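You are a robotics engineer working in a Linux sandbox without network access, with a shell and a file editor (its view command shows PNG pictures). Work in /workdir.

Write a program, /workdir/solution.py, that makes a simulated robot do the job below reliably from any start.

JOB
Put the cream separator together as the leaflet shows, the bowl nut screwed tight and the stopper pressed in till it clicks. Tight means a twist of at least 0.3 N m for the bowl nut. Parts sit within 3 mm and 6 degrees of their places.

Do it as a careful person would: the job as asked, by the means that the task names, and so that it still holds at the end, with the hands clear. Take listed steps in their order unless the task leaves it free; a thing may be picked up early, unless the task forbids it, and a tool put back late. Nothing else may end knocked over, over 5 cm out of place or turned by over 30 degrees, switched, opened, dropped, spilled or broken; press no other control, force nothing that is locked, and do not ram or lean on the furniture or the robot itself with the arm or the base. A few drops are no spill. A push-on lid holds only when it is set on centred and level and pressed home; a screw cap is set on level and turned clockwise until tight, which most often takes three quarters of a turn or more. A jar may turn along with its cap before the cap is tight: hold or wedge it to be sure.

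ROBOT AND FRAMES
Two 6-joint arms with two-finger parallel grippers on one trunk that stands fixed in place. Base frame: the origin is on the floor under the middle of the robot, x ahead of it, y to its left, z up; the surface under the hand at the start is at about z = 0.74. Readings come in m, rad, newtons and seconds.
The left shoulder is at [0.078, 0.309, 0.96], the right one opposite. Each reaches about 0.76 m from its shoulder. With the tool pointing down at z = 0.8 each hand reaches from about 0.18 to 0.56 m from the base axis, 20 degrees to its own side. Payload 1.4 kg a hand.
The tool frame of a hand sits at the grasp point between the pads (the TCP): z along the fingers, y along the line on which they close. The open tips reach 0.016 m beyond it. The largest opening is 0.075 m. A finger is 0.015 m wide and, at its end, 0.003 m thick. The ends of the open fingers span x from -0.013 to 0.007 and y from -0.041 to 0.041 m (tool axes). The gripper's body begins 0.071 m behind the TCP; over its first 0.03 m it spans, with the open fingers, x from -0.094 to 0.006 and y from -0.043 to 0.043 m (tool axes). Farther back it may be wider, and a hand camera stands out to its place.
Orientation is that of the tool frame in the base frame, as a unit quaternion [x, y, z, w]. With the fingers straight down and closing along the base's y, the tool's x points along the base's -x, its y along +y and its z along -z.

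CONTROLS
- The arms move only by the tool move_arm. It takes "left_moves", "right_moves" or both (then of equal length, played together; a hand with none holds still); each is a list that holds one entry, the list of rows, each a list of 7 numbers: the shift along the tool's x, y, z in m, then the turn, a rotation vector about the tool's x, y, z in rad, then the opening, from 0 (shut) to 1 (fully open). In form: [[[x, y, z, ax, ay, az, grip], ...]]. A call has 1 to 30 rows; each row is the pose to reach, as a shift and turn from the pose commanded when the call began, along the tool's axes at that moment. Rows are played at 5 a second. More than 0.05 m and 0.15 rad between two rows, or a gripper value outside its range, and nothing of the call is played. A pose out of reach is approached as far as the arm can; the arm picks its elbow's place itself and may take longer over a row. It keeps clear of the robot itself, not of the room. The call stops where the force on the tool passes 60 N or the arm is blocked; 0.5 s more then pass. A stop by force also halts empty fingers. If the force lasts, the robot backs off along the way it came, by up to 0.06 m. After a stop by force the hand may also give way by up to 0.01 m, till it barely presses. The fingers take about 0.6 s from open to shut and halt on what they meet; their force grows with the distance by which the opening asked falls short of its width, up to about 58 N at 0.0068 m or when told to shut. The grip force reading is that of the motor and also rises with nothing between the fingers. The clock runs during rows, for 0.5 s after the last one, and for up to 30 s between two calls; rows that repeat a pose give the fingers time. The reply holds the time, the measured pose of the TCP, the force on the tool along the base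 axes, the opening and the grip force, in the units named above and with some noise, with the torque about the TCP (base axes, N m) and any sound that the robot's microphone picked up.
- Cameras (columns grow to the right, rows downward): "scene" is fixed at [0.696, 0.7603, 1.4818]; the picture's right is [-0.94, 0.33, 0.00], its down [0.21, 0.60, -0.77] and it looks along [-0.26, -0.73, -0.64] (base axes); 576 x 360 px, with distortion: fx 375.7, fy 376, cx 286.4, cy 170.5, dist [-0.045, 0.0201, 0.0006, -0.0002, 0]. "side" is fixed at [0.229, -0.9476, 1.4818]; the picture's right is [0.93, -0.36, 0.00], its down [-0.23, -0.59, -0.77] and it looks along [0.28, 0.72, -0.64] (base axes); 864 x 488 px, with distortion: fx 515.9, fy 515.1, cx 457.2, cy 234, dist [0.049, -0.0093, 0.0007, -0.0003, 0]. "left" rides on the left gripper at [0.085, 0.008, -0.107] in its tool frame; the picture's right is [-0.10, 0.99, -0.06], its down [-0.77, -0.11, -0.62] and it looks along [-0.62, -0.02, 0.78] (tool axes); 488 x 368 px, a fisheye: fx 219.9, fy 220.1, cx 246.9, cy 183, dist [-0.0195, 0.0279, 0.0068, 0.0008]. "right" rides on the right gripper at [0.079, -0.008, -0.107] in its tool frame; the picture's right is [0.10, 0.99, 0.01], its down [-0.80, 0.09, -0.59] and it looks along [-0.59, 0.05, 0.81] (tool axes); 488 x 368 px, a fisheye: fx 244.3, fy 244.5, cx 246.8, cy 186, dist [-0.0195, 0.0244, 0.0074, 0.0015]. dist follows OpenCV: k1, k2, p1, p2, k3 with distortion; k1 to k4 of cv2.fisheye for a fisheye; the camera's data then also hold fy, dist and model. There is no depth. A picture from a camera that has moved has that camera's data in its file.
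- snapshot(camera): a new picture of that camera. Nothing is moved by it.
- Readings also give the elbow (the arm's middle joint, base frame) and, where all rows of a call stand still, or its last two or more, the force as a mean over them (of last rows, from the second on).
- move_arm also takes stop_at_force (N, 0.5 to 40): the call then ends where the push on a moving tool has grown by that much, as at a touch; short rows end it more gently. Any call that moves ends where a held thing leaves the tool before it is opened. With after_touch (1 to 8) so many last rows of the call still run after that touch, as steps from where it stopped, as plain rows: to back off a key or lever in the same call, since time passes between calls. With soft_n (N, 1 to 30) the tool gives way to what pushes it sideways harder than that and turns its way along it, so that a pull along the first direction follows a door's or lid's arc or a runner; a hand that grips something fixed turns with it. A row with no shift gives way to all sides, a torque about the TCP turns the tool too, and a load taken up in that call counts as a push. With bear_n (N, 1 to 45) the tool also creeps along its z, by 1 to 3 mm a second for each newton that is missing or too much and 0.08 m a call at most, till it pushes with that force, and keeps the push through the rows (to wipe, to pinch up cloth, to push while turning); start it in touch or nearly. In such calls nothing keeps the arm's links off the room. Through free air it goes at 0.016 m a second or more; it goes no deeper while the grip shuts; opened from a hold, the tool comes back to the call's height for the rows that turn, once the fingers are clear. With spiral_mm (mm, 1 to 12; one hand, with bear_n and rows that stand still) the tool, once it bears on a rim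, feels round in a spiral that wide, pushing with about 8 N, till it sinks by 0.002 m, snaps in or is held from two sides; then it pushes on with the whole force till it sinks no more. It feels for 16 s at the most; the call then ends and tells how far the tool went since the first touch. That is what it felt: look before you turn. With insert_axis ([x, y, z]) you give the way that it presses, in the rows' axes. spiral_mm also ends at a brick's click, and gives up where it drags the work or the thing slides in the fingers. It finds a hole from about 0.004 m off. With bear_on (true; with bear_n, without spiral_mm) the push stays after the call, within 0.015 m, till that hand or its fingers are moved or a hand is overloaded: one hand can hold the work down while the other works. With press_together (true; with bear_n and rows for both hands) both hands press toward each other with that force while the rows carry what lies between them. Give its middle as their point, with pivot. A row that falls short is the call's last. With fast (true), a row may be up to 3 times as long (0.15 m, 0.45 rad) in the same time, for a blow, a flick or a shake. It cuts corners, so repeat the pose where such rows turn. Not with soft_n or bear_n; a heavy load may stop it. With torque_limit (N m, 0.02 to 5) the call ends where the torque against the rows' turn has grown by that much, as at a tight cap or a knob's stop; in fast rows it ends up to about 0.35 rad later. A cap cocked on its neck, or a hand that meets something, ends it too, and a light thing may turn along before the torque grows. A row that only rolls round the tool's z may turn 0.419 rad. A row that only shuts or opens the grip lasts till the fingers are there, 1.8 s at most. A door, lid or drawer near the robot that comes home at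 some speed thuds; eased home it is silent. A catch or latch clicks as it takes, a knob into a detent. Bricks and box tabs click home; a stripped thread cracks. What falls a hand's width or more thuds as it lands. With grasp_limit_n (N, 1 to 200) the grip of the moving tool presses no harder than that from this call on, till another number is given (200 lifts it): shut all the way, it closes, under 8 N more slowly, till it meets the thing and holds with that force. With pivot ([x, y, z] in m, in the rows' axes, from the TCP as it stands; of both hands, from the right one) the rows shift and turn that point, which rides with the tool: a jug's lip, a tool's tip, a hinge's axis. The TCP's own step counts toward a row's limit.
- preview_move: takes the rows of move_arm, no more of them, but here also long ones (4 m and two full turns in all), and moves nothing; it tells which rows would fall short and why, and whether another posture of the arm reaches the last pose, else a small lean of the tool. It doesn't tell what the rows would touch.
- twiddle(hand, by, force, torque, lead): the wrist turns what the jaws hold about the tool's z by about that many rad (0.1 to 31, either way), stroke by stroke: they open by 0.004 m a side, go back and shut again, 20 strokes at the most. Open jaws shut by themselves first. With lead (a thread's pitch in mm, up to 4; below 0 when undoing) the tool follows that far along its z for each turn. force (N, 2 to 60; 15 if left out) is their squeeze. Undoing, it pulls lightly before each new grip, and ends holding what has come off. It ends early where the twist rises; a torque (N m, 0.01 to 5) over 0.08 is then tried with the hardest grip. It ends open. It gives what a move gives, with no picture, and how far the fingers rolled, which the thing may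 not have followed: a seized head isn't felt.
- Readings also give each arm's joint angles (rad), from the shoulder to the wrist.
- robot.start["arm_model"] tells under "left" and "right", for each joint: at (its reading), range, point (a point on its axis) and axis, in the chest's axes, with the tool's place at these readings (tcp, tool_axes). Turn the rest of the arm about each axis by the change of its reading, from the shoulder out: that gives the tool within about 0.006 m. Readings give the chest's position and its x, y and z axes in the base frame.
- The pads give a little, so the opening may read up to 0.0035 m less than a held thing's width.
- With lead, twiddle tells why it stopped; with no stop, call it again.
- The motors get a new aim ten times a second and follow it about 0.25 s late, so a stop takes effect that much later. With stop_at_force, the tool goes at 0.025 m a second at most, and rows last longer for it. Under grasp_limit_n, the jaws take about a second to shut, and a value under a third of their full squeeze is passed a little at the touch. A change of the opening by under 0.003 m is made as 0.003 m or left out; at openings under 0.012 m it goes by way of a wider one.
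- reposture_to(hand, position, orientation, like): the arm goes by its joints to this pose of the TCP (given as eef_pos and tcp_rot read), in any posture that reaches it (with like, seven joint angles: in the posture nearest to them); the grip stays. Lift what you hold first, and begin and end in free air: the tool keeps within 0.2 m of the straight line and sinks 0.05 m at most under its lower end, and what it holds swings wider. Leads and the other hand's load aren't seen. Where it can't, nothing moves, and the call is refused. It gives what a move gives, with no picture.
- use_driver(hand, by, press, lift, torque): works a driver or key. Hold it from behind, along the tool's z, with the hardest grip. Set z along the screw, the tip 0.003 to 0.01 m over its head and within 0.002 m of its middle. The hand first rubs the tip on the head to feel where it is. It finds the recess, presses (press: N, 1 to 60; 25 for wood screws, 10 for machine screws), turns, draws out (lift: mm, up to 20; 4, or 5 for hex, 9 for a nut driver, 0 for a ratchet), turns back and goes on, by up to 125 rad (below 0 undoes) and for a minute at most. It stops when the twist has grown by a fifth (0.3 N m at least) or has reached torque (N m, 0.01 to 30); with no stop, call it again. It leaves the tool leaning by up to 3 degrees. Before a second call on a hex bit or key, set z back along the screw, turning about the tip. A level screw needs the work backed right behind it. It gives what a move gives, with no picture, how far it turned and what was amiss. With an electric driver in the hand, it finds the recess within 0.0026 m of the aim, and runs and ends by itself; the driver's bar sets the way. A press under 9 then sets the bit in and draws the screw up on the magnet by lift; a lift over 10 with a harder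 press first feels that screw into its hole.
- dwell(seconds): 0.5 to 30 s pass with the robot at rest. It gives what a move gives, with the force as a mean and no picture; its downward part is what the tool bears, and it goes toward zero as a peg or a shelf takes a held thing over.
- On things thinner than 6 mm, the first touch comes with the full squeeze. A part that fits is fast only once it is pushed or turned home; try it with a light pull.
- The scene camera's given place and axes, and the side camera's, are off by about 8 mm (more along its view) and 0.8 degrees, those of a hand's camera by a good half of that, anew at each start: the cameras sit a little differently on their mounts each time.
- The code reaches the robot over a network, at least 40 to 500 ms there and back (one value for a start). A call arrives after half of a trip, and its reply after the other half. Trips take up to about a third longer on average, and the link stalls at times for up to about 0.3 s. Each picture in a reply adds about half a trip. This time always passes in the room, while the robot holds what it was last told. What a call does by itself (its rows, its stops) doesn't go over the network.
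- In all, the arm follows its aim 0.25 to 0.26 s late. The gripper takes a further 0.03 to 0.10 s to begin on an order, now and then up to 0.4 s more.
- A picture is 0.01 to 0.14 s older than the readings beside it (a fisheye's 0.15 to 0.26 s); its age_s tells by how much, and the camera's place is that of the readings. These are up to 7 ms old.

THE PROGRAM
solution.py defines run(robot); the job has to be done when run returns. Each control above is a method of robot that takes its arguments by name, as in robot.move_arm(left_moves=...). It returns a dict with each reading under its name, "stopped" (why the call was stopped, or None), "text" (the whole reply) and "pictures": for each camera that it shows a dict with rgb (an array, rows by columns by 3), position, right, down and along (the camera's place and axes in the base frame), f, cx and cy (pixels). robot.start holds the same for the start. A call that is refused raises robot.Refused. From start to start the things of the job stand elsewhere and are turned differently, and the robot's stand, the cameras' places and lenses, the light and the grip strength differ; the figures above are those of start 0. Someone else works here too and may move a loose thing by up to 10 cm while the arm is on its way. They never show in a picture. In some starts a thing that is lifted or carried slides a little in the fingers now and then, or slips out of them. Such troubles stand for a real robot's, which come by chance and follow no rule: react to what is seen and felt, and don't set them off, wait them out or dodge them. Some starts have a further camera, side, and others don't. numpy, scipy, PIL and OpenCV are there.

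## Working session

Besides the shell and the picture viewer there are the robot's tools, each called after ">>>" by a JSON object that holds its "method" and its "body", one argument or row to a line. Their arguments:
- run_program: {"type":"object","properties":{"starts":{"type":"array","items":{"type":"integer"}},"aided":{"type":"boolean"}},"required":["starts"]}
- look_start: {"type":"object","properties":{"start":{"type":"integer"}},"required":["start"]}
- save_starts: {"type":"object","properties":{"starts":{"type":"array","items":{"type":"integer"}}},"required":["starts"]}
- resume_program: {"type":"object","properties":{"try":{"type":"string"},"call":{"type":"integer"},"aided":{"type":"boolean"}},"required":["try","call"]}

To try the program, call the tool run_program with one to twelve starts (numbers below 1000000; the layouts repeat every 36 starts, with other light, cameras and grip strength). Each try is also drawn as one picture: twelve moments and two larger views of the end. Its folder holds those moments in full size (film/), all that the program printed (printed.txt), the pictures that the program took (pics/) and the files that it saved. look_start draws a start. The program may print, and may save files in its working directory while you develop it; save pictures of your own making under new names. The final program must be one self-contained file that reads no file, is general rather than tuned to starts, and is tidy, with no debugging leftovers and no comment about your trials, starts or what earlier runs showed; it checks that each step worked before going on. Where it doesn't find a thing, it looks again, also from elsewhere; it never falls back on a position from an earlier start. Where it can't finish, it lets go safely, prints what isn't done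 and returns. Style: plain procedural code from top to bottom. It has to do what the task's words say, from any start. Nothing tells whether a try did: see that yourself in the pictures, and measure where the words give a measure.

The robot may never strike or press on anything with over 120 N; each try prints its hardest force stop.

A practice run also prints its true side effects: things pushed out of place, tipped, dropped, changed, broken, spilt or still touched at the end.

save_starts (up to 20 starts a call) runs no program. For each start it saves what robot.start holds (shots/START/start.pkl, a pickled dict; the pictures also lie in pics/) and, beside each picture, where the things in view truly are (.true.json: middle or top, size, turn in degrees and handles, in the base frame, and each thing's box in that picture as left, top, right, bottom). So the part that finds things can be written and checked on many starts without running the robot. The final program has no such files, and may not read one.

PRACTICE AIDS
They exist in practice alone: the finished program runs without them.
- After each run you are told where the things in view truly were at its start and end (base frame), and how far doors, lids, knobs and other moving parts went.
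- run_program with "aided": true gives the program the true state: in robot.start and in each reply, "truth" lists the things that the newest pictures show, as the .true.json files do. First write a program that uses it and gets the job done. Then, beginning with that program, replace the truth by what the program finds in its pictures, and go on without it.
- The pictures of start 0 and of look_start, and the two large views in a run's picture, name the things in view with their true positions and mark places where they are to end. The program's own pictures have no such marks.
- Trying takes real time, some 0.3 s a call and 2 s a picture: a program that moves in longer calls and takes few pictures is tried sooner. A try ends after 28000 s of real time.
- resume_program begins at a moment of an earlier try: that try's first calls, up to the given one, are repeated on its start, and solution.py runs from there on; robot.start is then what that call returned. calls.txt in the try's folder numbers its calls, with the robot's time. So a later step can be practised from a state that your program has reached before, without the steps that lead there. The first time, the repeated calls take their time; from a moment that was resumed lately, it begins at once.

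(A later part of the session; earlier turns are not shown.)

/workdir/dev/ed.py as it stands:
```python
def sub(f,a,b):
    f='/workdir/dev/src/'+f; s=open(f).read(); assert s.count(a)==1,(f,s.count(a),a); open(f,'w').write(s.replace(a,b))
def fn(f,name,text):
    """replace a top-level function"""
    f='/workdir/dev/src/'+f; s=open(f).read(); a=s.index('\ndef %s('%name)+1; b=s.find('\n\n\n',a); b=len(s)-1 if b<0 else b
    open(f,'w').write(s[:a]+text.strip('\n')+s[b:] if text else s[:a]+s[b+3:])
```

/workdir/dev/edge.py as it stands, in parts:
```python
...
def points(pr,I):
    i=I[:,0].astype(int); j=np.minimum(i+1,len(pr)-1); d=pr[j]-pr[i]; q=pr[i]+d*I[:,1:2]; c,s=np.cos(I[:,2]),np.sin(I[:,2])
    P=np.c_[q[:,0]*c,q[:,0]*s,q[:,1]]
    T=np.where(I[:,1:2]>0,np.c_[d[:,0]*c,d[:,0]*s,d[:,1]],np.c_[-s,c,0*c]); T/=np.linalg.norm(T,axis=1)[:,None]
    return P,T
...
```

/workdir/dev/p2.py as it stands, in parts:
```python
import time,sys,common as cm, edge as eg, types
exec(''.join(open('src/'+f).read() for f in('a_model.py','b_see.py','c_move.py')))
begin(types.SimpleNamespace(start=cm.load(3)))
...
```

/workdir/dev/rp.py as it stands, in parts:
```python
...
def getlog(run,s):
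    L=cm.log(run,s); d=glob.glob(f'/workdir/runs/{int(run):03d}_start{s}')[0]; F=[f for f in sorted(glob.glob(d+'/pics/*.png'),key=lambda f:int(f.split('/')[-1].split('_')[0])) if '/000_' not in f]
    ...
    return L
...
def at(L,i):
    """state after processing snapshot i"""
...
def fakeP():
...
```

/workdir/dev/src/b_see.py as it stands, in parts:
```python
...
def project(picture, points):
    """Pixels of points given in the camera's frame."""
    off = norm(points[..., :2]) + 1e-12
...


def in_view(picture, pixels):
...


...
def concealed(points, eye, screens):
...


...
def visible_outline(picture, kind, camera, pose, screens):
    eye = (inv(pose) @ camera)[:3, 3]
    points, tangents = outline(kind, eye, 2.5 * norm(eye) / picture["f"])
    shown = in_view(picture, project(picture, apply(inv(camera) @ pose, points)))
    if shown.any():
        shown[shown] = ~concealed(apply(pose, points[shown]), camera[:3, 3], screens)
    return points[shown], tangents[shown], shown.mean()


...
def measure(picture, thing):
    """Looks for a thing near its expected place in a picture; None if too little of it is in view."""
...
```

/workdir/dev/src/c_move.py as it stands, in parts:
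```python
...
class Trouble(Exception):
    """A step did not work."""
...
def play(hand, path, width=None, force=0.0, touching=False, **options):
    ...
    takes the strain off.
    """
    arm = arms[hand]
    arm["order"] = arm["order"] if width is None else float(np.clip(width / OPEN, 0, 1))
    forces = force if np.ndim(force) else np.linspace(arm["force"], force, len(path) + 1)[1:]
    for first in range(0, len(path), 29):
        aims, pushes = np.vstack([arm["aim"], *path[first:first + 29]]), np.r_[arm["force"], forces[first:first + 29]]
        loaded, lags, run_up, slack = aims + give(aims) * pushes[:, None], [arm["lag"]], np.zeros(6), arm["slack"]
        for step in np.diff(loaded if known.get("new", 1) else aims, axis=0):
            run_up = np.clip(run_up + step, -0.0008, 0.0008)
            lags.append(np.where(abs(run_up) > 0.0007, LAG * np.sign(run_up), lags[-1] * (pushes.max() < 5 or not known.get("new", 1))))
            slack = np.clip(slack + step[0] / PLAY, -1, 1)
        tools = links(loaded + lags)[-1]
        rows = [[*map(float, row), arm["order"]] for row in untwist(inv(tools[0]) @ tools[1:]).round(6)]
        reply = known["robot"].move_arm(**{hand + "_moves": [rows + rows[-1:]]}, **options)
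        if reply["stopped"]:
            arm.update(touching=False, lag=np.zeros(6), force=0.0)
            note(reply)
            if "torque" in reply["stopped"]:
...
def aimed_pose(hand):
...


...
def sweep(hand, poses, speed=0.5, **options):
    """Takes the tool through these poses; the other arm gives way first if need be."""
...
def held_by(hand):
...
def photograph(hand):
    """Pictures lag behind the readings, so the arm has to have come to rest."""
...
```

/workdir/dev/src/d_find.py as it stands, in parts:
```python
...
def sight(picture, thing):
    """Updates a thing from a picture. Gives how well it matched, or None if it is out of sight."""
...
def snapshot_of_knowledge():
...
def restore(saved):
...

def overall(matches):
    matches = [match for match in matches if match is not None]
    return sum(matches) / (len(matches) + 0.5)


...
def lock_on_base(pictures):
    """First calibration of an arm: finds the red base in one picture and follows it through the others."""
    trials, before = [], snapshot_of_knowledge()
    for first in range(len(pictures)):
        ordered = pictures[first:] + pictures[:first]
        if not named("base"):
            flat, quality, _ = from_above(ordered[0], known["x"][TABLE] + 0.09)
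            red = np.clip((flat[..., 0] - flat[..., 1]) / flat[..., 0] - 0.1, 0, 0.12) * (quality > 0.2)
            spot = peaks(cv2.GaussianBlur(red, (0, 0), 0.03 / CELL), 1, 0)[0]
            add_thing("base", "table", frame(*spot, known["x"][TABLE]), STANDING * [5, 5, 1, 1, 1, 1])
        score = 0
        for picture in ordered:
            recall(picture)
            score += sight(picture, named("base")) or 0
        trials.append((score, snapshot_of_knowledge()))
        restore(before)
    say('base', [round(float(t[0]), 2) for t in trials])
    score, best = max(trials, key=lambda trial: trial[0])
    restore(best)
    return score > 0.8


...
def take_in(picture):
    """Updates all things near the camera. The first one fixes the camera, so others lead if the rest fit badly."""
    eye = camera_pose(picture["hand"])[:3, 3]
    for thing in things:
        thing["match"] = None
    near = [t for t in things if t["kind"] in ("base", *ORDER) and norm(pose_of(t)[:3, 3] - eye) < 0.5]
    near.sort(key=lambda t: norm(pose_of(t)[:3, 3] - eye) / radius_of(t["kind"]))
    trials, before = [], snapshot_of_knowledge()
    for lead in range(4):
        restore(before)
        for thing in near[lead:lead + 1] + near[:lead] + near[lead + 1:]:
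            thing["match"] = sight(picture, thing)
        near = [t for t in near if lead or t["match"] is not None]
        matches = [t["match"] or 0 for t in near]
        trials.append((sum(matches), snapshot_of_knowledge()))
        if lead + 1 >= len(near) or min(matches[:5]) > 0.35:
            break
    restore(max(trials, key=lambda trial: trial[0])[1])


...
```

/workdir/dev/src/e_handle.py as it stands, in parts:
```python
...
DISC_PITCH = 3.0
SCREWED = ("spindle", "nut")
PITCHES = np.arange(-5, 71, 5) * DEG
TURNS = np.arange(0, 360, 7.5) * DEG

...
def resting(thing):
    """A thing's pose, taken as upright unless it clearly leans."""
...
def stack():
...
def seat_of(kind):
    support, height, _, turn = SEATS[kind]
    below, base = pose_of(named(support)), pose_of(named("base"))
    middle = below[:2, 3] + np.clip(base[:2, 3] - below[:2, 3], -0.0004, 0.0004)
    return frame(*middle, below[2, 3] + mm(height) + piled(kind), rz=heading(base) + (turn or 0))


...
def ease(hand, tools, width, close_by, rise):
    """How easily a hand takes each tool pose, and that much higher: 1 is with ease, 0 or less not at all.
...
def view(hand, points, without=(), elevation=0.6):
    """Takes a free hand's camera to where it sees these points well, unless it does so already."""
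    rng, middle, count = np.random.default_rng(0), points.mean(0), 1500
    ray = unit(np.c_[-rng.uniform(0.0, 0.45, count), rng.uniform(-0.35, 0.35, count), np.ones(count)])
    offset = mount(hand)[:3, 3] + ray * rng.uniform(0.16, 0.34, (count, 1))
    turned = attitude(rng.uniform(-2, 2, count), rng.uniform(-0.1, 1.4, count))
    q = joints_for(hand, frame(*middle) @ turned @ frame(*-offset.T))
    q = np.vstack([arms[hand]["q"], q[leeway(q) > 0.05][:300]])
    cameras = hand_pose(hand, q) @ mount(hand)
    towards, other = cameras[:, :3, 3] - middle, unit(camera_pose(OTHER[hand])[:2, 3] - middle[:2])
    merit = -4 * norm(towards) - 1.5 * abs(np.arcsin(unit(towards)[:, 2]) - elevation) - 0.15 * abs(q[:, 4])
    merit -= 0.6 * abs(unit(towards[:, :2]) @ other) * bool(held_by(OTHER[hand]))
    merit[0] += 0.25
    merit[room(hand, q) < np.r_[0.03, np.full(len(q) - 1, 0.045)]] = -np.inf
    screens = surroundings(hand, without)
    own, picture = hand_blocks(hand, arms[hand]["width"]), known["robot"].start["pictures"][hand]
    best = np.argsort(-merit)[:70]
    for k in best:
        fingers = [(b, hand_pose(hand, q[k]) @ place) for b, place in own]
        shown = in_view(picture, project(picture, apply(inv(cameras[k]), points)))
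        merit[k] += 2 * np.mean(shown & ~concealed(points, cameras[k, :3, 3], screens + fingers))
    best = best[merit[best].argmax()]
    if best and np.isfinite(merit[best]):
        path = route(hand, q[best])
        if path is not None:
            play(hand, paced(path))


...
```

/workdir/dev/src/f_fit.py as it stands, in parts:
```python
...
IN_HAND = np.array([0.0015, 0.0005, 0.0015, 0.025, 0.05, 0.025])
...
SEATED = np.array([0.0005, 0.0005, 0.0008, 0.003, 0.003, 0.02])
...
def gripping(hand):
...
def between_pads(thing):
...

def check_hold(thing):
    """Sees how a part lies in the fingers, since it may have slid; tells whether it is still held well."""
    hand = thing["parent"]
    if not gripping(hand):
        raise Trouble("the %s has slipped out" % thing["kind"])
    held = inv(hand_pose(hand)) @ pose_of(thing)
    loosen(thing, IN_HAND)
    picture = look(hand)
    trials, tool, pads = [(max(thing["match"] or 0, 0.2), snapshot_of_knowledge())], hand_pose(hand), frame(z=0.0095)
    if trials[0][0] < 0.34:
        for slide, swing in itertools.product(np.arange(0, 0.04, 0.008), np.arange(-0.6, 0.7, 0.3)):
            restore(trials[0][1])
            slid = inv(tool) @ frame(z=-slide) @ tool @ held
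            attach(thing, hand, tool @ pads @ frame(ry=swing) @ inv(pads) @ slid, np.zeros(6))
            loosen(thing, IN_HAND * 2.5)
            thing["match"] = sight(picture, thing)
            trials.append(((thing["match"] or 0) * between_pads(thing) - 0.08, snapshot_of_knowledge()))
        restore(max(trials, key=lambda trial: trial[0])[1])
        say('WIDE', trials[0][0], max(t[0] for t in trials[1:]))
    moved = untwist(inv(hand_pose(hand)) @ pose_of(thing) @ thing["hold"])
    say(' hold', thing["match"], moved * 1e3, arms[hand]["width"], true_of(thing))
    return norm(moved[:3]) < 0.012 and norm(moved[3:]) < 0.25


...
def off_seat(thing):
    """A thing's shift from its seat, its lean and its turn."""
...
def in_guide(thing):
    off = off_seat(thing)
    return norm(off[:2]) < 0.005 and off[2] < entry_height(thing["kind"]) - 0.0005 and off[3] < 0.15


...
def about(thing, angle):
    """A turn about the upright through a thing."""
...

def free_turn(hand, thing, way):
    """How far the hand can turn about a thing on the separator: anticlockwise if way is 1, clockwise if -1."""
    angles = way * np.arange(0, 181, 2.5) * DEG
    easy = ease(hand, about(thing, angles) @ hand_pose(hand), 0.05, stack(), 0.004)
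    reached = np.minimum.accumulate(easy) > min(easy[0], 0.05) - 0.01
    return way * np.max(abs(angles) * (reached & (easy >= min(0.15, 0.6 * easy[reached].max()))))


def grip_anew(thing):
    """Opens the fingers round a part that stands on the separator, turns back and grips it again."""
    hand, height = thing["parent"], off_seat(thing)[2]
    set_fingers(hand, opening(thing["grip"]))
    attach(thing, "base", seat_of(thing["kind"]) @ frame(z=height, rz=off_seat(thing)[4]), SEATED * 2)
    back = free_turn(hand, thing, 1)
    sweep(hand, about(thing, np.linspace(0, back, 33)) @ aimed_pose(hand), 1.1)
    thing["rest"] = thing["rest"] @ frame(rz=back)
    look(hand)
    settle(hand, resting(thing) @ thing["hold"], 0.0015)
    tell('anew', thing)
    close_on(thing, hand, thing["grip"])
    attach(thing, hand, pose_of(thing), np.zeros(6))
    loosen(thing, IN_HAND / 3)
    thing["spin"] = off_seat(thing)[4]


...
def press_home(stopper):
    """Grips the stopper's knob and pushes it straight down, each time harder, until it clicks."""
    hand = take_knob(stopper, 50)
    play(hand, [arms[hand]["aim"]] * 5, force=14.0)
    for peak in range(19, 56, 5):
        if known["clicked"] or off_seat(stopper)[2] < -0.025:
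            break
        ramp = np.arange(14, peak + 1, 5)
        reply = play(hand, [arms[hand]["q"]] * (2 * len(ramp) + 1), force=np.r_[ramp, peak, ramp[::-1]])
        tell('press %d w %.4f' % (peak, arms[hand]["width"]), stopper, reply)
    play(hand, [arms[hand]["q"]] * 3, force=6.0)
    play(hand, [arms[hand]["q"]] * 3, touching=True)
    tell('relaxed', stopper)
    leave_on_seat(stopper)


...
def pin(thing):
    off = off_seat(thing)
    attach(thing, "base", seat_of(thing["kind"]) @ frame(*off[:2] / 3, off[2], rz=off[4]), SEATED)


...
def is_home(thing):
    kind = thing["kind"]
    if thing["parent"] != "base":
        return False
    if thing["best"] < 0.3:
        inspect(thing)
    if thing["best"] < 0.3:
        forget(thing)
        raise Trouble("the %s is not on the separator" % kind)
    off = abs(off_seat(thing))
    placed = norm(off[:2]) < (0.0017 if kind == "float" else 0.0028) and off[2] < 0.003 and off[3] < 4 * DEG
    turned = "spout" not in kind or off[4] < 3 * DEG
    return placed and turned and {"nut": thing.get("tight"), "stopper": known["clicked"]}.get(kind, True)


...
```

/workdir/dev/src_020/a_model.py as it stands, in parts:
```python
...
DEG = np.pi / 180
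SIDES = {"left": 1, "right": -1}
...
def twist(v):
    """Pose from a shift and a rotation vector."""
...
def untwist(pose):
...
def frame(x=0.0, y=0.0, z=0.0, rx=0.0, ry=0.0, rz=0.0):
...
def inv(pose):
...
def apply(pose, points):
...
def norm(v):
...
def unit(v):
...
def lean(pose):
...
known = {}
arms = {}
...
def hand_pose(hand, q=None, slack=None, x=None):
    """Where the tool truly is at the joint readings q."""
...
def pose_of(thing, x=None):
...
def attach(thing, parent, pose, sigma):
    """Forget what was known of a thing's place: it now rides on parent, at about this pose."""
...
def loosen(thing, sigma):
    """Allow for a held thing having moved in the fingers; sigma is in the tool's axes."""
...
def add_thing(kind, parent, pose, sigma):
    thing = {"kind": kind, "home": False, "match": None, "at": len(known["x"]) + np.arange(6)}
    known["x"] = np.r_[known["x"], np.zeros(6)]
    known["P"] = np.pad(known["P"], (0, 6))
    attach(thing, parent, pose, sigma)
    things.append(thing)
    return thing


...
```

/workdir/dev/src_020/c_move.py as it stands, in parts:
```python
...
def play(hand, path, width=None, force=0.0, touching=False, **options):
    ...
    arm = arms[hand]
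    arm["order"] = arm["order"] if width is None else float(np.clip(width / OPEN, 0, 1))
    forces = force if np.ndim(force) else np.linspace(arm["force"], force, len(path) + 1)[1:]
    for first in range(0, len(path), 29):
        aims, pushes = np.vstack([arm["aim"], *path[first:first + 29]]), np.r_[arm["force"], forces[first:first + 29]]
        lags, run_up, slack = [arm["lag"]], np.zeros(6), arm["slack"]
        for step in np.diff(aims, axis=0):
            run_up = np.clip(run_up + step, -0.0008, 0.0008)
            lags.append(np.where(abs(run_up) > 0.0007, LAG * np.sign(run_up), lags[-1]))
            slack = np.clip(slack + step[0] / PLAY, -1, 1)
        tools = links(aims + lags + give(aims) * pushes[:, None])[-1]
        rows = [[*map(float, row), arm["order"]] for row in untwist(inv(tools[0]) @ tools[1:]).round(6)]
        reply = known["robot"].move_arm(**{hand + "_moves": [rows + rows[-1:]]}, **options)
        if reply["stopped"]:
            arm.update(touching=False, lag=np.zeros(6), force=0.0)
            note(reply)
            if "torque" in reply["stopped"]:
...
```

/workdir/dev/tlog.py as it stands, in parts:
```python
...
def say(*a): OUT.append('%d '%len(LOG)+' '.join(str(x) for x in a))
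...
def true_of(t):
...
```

```bash
cd /workdir/dev; python - <<'E'
from ed import *
sub('c_move.py','lags[-1] * (pushes.max() < 5 or not known.get("new", 1))))','lags[-1]))')
sub('c_move.py','loaded if known.get("new", 1) else aims','loaded')
sub('b_see.py','''    shown = in_view(picture, project(picture, apply(inv(camera) @ pose, points)))
    if shown.any():
        shown[shown] = ~concealed(apply(pose, points[shown]), camera[:3, 3], screens)
    return points[shown], tangents[shown], shown.mean()
''','''    pixels = project(picture, apply(inv(camera) @ pose, points))
    shown = in_view(picture, pixels)
    if shown.any():
        shown[shown] = ~concealed(apply(pose, points[shown]), camera[:3, 3], screens)
    apart = np.unique(pixels[shown] // DEDUP @ [1, 1j], return_index=True)[1]
    return points[shown][apart], tangents[shown][apart], shown.mean()
''')
E
cat > dh.py <<'E'
exec(open('rp.py').read())
np.set_printoptions(precision=1,suppress=True,linewidth=200)
R={}
for r,s in((21,109),(21,116),(20,108),(20,109),(19,106),(21,110)):
    L=getlog(r,s); first=None
    for i,e in enumerate(L[:-1]):
        if not e[3]: continue
        H=[t for t in e[3][2] if t['parent'] in SIDES]
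        if not H or H[0]['kind']!='disc': first=None; continue
        if first is None: first=H[0]['rest']@twist(e[3][0][H[0]['at']]); n=0
        if e[0]=='snapshot' and e[1]['camera']==H[0]['parent'] and n<2:
            n+=1; p=at(L,i); h=p['hand']; t=held_by(h); fakeP(); pitch=180-lean(t['hold'])/DEG
            for DEDUP in(.01,1.5,2.5):
                o=[]
                for k in(.5,1.1):
                    attach(t,h,hand_pose(h)@first,np.zeros(6)); loosen(t,IN_HAND*k); m=measure(p,t)
                    d=untwist(first@twist(m['change'][:6])@inv(first)); c=(first@twist(m['change'][:6])@[0,0,.016,1]-first@[0,0,.016,1])[:3]
                    o+=[m['match']*100,*c*1e3,d[4]/DEG]
                R.setdefault((pitch>32,DEDUP),[]).append(o)
for k,v in sorted(R.items()): v=np.array(v); print(k,len(v),'mean',v.mean(0),'sd',v.std(0),'max gain',(v[:,5]-v[:,0]).max())
E
python dh.py
```

```text
(np.False_, 0.01) 16 mean [43.7 -0.6  0.1 -0.4 -0.5 45.5 -0.7  0.1 -0.4 -1.3] sd [14.3  0.7  0.1  0.9  0.7 11.9  0.7  0.2  1.5  2.1] max gain 12.916077060699298
(np.False_, 1.5) 16 mean [44.4 -0.6  0.1 -0.4 -0.5 46.  -0.6  0.1 -0.4 -1.4] sd [14.5  0.8  0.1  0.9  0.5 12.3  0.6  0.2  1.5  2.4] max gain 9.411275722999742
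(np.False_, 2.5) 16 mean [46.9 -0.6  0.  -0.2 -0.4 48.3 -0.6  0.1 -0.3 -1.4] sd [15.2  0.6  0.1  0.7  0.6 13.4  0.6  0.2  1.5  2.6] max gain 8.360986937353792
(np.True_, 0.01) 56 mean [42.4  0.  -0.1 -0.1 -0.1 43.3  0.2 -0.1 -0.3 -0.3] sd [6.2 0.6 0.2 0.6 1.5 6.5 1.2 0.4 1.3 2.3] max gain 13.418798022796182
(np.True_, 1.5) 56 mean [44.7  0.1 -0.1 -0.2 -0.5 46.   0.2 -0.1 -0.3 -0.3] sd [6.7 0.6 0.2 0.6 1.4 6.9 1.2 0.4 1.4 2.3] max gain 12.442808740990337
(np.True_, 2.5) 56 mean [48.4  0.2 -0.  -0.2 -0.6 49.9  0.4 -0.  -0.4 -0.4] sd [7.1 0.6 0.2 0.6 1.5 6.9 1.1 0.3 1.3 1.8] max gain 9.294849984076237
```

```bash
cd /workdir/dev; python - <<'E'
from ed import *
sub('b_see.py','DEDUP','1.5')
sub('a_model.py','''    thing = {"kind": kind, "home": False, "match": None, "at": len(known["x"]) + np.arange(6)}''',
'''    thing = {"kind": kind, "at": len(known["x"]) + np.arange(6), "match": None, "best": 0, "spin": 0, "origin": None,
             "home": False, "tight": False}''')
sub('f_fit.py','thing.get("tight")','thing["tight"]')
fn('c_move.py','glide','''
def line_to(hand, pose):
    here = aimed_pose(hand)
    return here @ twist(np.linspace(0, 1, 25)[:, None] * untwist(inv(here) @ pose))


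def glide(hand, pose, speed=0.5, **options):
    return sweep(hand, line_to(hand, pose), speed, **options)
''')
fn('f_fit.py','check_hold','''
def seek_in_fingers(picture, thing, held):
    """Searches for a part that may have slid far down, or swung round, from where it was held."""
    tool, pads = hand_pose(thing["parent"]), frame(z=0.0095)
    trials = [(1.45 * max(thing["match"] or 0, 0.2), snapshot_of_knowledge())]
    for slide, swing in itertools.product(np.arange(0, 0.04, 0.008), np.arange(-0.6, 0.7, 0.3)):
        restore(trials[0][1])
        slid = inv(tool) @ frame(z=-slide) @ tool @ held
        attach(thing, thing["parent"], tool @ pads @ frame(ry=swing) @ inv(pads) @ slid, np.zeros(6))
        loosen(thing, IN_HAND * 2.5)
        thing["match"] = sight(picture, thing)
        if between_pads(thing) and (pose_of(thing) - tool @ held)[2, 3] < 0.005:
            trials.append((thing["match"] or 0, snapshot_of_knowledge()))
    restore_best(trials)
    say('WIDE', trials[0][0], max([0] + [t[0] for t in trials[1:]]))


def check_hold(thing):
    """Sees how a part lies in the fingers, since it may have slid; tells whether it is still held well."""
    hand = thing["parent"]
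    if not gripping(hand):
        raise Trouble("the %s has slipped out" % thing["kind"])
    held, picture = inv(hand_pose(hand)) @ pose_of(thing), photograph(hand)
    trials, before = [], snapshot_of_knowledge()
    for looseness in (0.25, 1.0):
        restore(before)
        loosen(thing, IN_HAND * looseness)
        take_in(picture)
        trials.append(((thing["match"] or 0) - 0.07 * looseness, snapshot_of_knowledge()))
    restore_best(trials)
    if (thing["match"] or 0) < (0.22 if thing["kind"] == "disc" else 0.36):
        seek_in_fingers(picture, thing, held)
    moved = untwist(inv(hand_pose(hand)) @ pose_of(thing) @ thing["hold"])
    say(' hold', thing["match"], moved * 1e3, arms[hand]["width"], true_of(thing))
    return norm(moved[:3]) < 0.012 and norm(moved[3:]) < 0.25
''')
sub('d_find.py','''def overall(''','''def restore_best(trials):
    """Of these pairs of a score and a snapshot, goes on with the best; gives its score."""
    score, saved = max(trials, key=lambda trial: trial[0])
    restore(saved)
    return score


def overall(''')
sub('d_find.py','''    score, best = max(trials, key=lambda trial: trial[0])
    restore(best)
    return score > 0.8''','''    return restore_best(trials) > 0.8''')
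sub('d_find.py','''    restore(max(trials, key=lambda trial: trial[0])[1])''','''    restore_best(trials)''')
fn('f_fit.py','free_turn','''
def free_turn(hand, thing, way):
    """How far the hand can turn about a thing on the separator: anticlockwise if way is 1, clockwise if -1."""
    angles = way * np.arange(0, 181, 2.5) * DEG
    tool = hand_pose(hand) if held_by(hand) else resting(thing) @ thing["hold"]
    easy = ease(hand, about(thing, angles) @ tool, 0.05, stack(), 0.004)
    reached = np.minimum.accumulate(easy) > min(easy[0], 0.05) - 0.01
    return way * np.max(abs(angles) * (reached & (easy >= min(0.15, 0.6 * easy[reached].max()))))
''')
sub('f_fit.py','np.linspace(0, back, 33)) @ aimed_pose(hand), 1.1)','np.linspace(0, back, 25)) @ line_to(hand, resting(thing) @ thing["hold"]), 1.1)')
sub('f_fit.py','''    for peak in range(19, 56, 5):''','''    for peak in (26, 38, 45, 50):''')
sub('f_fit.py','ramp = np.arange(14, peak + 1, 5)','ramp = np.linspace(14, peak, peak // 5)')
sub('f_fit.py','''    placed = norm(off[:2]) < (0.0017 if kind == "float" else 0.0028) and off[2] < 0.003 and off[3] < 4 * DEG
    turned = "spout" not in kind or off[4] < 3 * DEG
    return placed and turned and {"nut": thing["tight"], "stopper": known["clicked"]}.get(kind, True)''',
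'''    if kind == "stopper":
        return known["clicked"] and in_guide(thing)
    placed = norm(off[:2]) < (0.0017 if kind == "float" else 0.0028) and off[2] < 0.003 and off[3] < 4 * DEG
    return placed and ("spout" not in kind or abs(off[4]) < 3 * DEG) and (kind != "nut" or thing["tight"])''')
sub('f_fit.py','off = abs(off_seat(thing))','off = off_seat(thing)')
sub('f_fit.py','frame(*off[:2] / 3, off[2], rz=off[4]), SEATED)','frame(*off[:3] * 0.6, rz=off[4]), SEATED)')
sub('e_handle.py','''np.clip(base[:2, 3] - below[:2, 3], -0.0004, 0.0004)''','''np.clip(base[:2, 3] - below[:2, 3], -slack, slack)''')
sub('e_handle.py','''    middle = below[:2, 3]''','''    slack = 0.001 if kind in STACKED else 0.0003
    middle = below[:2, 3]''')
sub('e_handle.py','''SCREWED = ("spindle", "nut")
''','''SCREWED = ("spindle", "nut")
STACKED = ("milk spout", "cream spout", "float chamber", "hopper")
''')
sub('e_handle.py','0.6 * abs(unit(towards[:, :2]) @ other) *','0.6 * (unit(towards[:, :2]) @ other) ** 2 *')
sub('e_handle.py','merit[k] += 2 * np.mean','merit[k] += 3 * np.mean')
E
awk '$1>=583 && $1<=592' ../runs/021_start110/out.txt | grep -v look | cut -c1-150; grep -h "released" ../runs/021*/out.txt | awk '{z=$6; if (z<-2||z>2.5) print}' | cut -c1-100 | head -20; python mv.py 21
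```

```text
588   released 0.56 -1.0 -0.9 -0.9 lean 0.2 turn -0.0 T(477 -73 851 yaw 109 tilt 0) 
588 HOME milk spout
588 axis [0. 0.] [ 0.4 -0.2] [ 0.6 -0.8] [ 0.6 -0.8] [0.1 0.2] [ 0.  -0.1]
588 choose cream spout 0.028 left -53.4 45 38 False
589 TROUBLE no clear way for the left arm
589 choose cream spout 0.035 left -53.4 25 0 [537.1 135.4]
592 pick cream spout left 0.6740964167140056 [-1.9  1.4 -1.2  3.9 -6.   9.6]
180   released 0.47 -79.6 311.5 -75.5 lean 0.0 turn 18.0 T(420 197 757 yaw -79 tilt 0) 
212   released 0.34 -4.5 1.5 -2.5 lean 3.9 turn -0.0 T(483 -118 829 yaw -91 tilt 0) 
613   released 0.69 -212.3 -17.7 -137.1 lean 0.0 turn 69.4 T(538 133 750 yaw -43 tilt 0) 
786   released 0.50 -0.8 0.4 -2.2 lean 1.0 turn 30.3 T(476 -71 962 yaw -62 tilt 0) 
682   released 0.56 0.1 0.1 -3.4 lean 1.5 turn 28.2 T(447 -64 946 yaw -70 tilt 0) 
699   released 0.54 0.4 0.3 -3.6 lean 1.3 turn 28.2 T(447 -65 946 yaw -70 tilt 0) 
109 []
110 ['bowl spindle calls 62-65 t=136 by 81']
111 ['blue float calls 564-567 t=989 by 83']
112 []
113 []
115 ['white milk spout calls 444-447 t=791 by 92']
116 []
119 ['milk hopper calls 451-454 t=839 by 73', 'milk hopper calls 576-579 t=1044 by 12', 'milk hopper calls 579-583 t=1052 by 12']
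```

```bash
cd /workdir/dev; ls; wc -l src/*; cat build.sh; cat s.sh; cat tlog.py; cat x13.py
```

```text
a.py
acc.pkl
b.py
base.pkl
bdata.pkl
bdata.py
bfit.py
build.sh
c1.py
c2.py
c3.py
c4.py
c5.py
c6.py
common.py
cov.py
dh.py
ed.py
edge.py
f1.py
f1.txt
f2.txt
fing.pkl
fitprof.py
fitprof2.py
g1.py
g2.py
h1.pkl
h2.pkl
k0.py
lay.py
lay2.py
leaf0.py
leafs.pkl
mv.py
o1.txt
o2.txt
off.py
p1.py
p2.py
p3.py
pr.py
pr2.py
q1.py
q2.py
q3.py
q4.py
q5.py
q6.py
q7.py
r1.py
r2.py
r3.py
r4.py
r5.py
r6.py
r7.py
rp.py
s.sh
src
src_018
src_020
st113.pkl
t1.py
tlog.py
v.py
w1.py
w2.py
x1.py
x10.py
x11.py
x12.py
x13.py
x14.py
x2.py
x3.py
x4.py
x5.py
x6.py
x7.py
x8.py
x9.py
xlib.py
  323 src/a_model.py
  233 src/b_see.py
  283 src/c_move.py
  365 src/d_find.py
  248 src/e_handle.py
  589 src/f_fit.py
 2041 total
#!/bin/bash
# build.sh [tail files]
cd /workdir/dev; cat src/[a-z]_*.py "$@" > /workdir/solution.py; python -m py_compile /workdir/solution.py && wc -l /workdir/solution.py
for d in ../runs/$1_start*; do echo "== $d home $(grep -c HOME $d/out.txt) wiggles $(grep -c WIGGLE $d/out.txt) $(tail -1 $d/out.txt | cut -c1-16)"; grep "TROUBLE\|LOST\|INSPECTED\|COCKED\|Error\|twists\|heard\|best hold.*spout\|SLID\|RESPIN\|centre" $d/out.txt | cut -c1-150 | head -${2:-12}; grep -v "^Trying" $d/printed.txt | tail -2; done


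import pickle, time, traceback, copy
np.set_printoptions(precision=4,suppress=True,linewidth=200)
LOG=[]; OUT=[]
def say(*a): OUT.append('%d '%len(LOG)+' '.join(str(x) for x in a))
class Wrap:
    def __init__(s,r): s.r=r; s.start=r.start; s.Refused=r.Refused; LOG.append(('start',{},r.start,None))
    def __getattr__(s,n):
        def f(**k):
            st=copy.deepcopy((known['x'],arms,things))
            r=getattr(s.r,n)(**k); q=dict(r); q['pictures']={c:{a:b for a,b in p.items() if a!='rgb'} for c,p in r.get('pictures',{}).items()}
            LOG.append((n,k,q,st)); return r
        return f
def logged(main):
    def run(robot):
        t=time.time()
        try: main(Wrap(robot))
        except Exception: say(traceback.format_exc()); print(traceback.format_exc()[-150:])
        say('real',time.time()-t,'cpu',time.process_time())
        pickle.dump(LOG,open('log.pkl','wb')); open('out.txt','w').write('\n'.join(OUT)+'\n')
    return run
def checkpoint(name):
    pickle.dump(({k:v for k,v in known.items() if k!='robot'},arms,things,{h:dict(p) for h,p in known['robot'].start['pictures'].items() if h in SIDES}),open('state_%s.pkl'%name.replace(' ','_'),'wb')); say('CHECKPOINT',name,'call',len(LOG)-1)
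def resume(robot,f):
    k,a,t,p=pickle.load(open(f,'rb')); known.update(k,robot=robot); arms.update(a); things[:]=t; robot.start=dict(robot.start,pictures=p)
def lasttruth(name):
    for e in LOG[::-1]:
        if e[0]=='snapshot': return [(t['centre'],t['foot_top_z'][0],t['yaw'],t['tilt']) for t in e[2].get('truth',[]) if name in t['name'] and (name!='cone' or t['centre'][2]>.8)]
TN={'spindle':'spindle','disc':'cone','top disc':'brass','hood':'hood','nut':'nut','milk spout':'white','cream spout':'yellow','float chamber':'chamber','float':'blue','hopper':'hopper','stopper':'stopper'}
def true_thing(t):
    for e in LOG[::-1]:
        if e[0]=='snapshot' and t['kind'] in TN:
            T=[x for x in e[2].get('truth',[]) if TN[t['kind']] in x['name']]
            if T: return min(T,key=lambda x:norm(np.array(x['centre'])-pose_of(t)[:3,3]-[0,0,height_of(t['kind'])/2]))
def true_of(t):
    x=true_thing(t)
    if not x: return ''
    c=np.array(x['centre'][:2])-('spout' in t['kind'])*mm(36.6)*np.array([np.cos(x['yaw']*DEG),np.sin(x['yaw']*DEG)])
    return 'T(%.0f %.0f %.0f yaw %.0f tilt %.0f)'%(*c*1e3,x['foot_top_z'][0]*1e3,x['yaw'],x['tilt'])
def tell(what,t,r=None):
    o=off_seat(t); h=t['parent']; e=''
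    if r and h in SIDES: e='F%s M%s %s %s'%(r[h+'_contact_force'],r[h+'_torque'],'',' '.join(l[:60] for l in r['text'].split('\n') if not l.startswith(('left','right','chest','clock'))))
    say(' ',what,'%.1f %.1f %.1f lean %.1f turn %.1f'%(*o[:3]*1e3,*o[3:]/DEG),true_of(t) if LOG[-1][0]=='snapshot' else '',e)
np.set_printoptions(precision=1)
run=logged(run)
```

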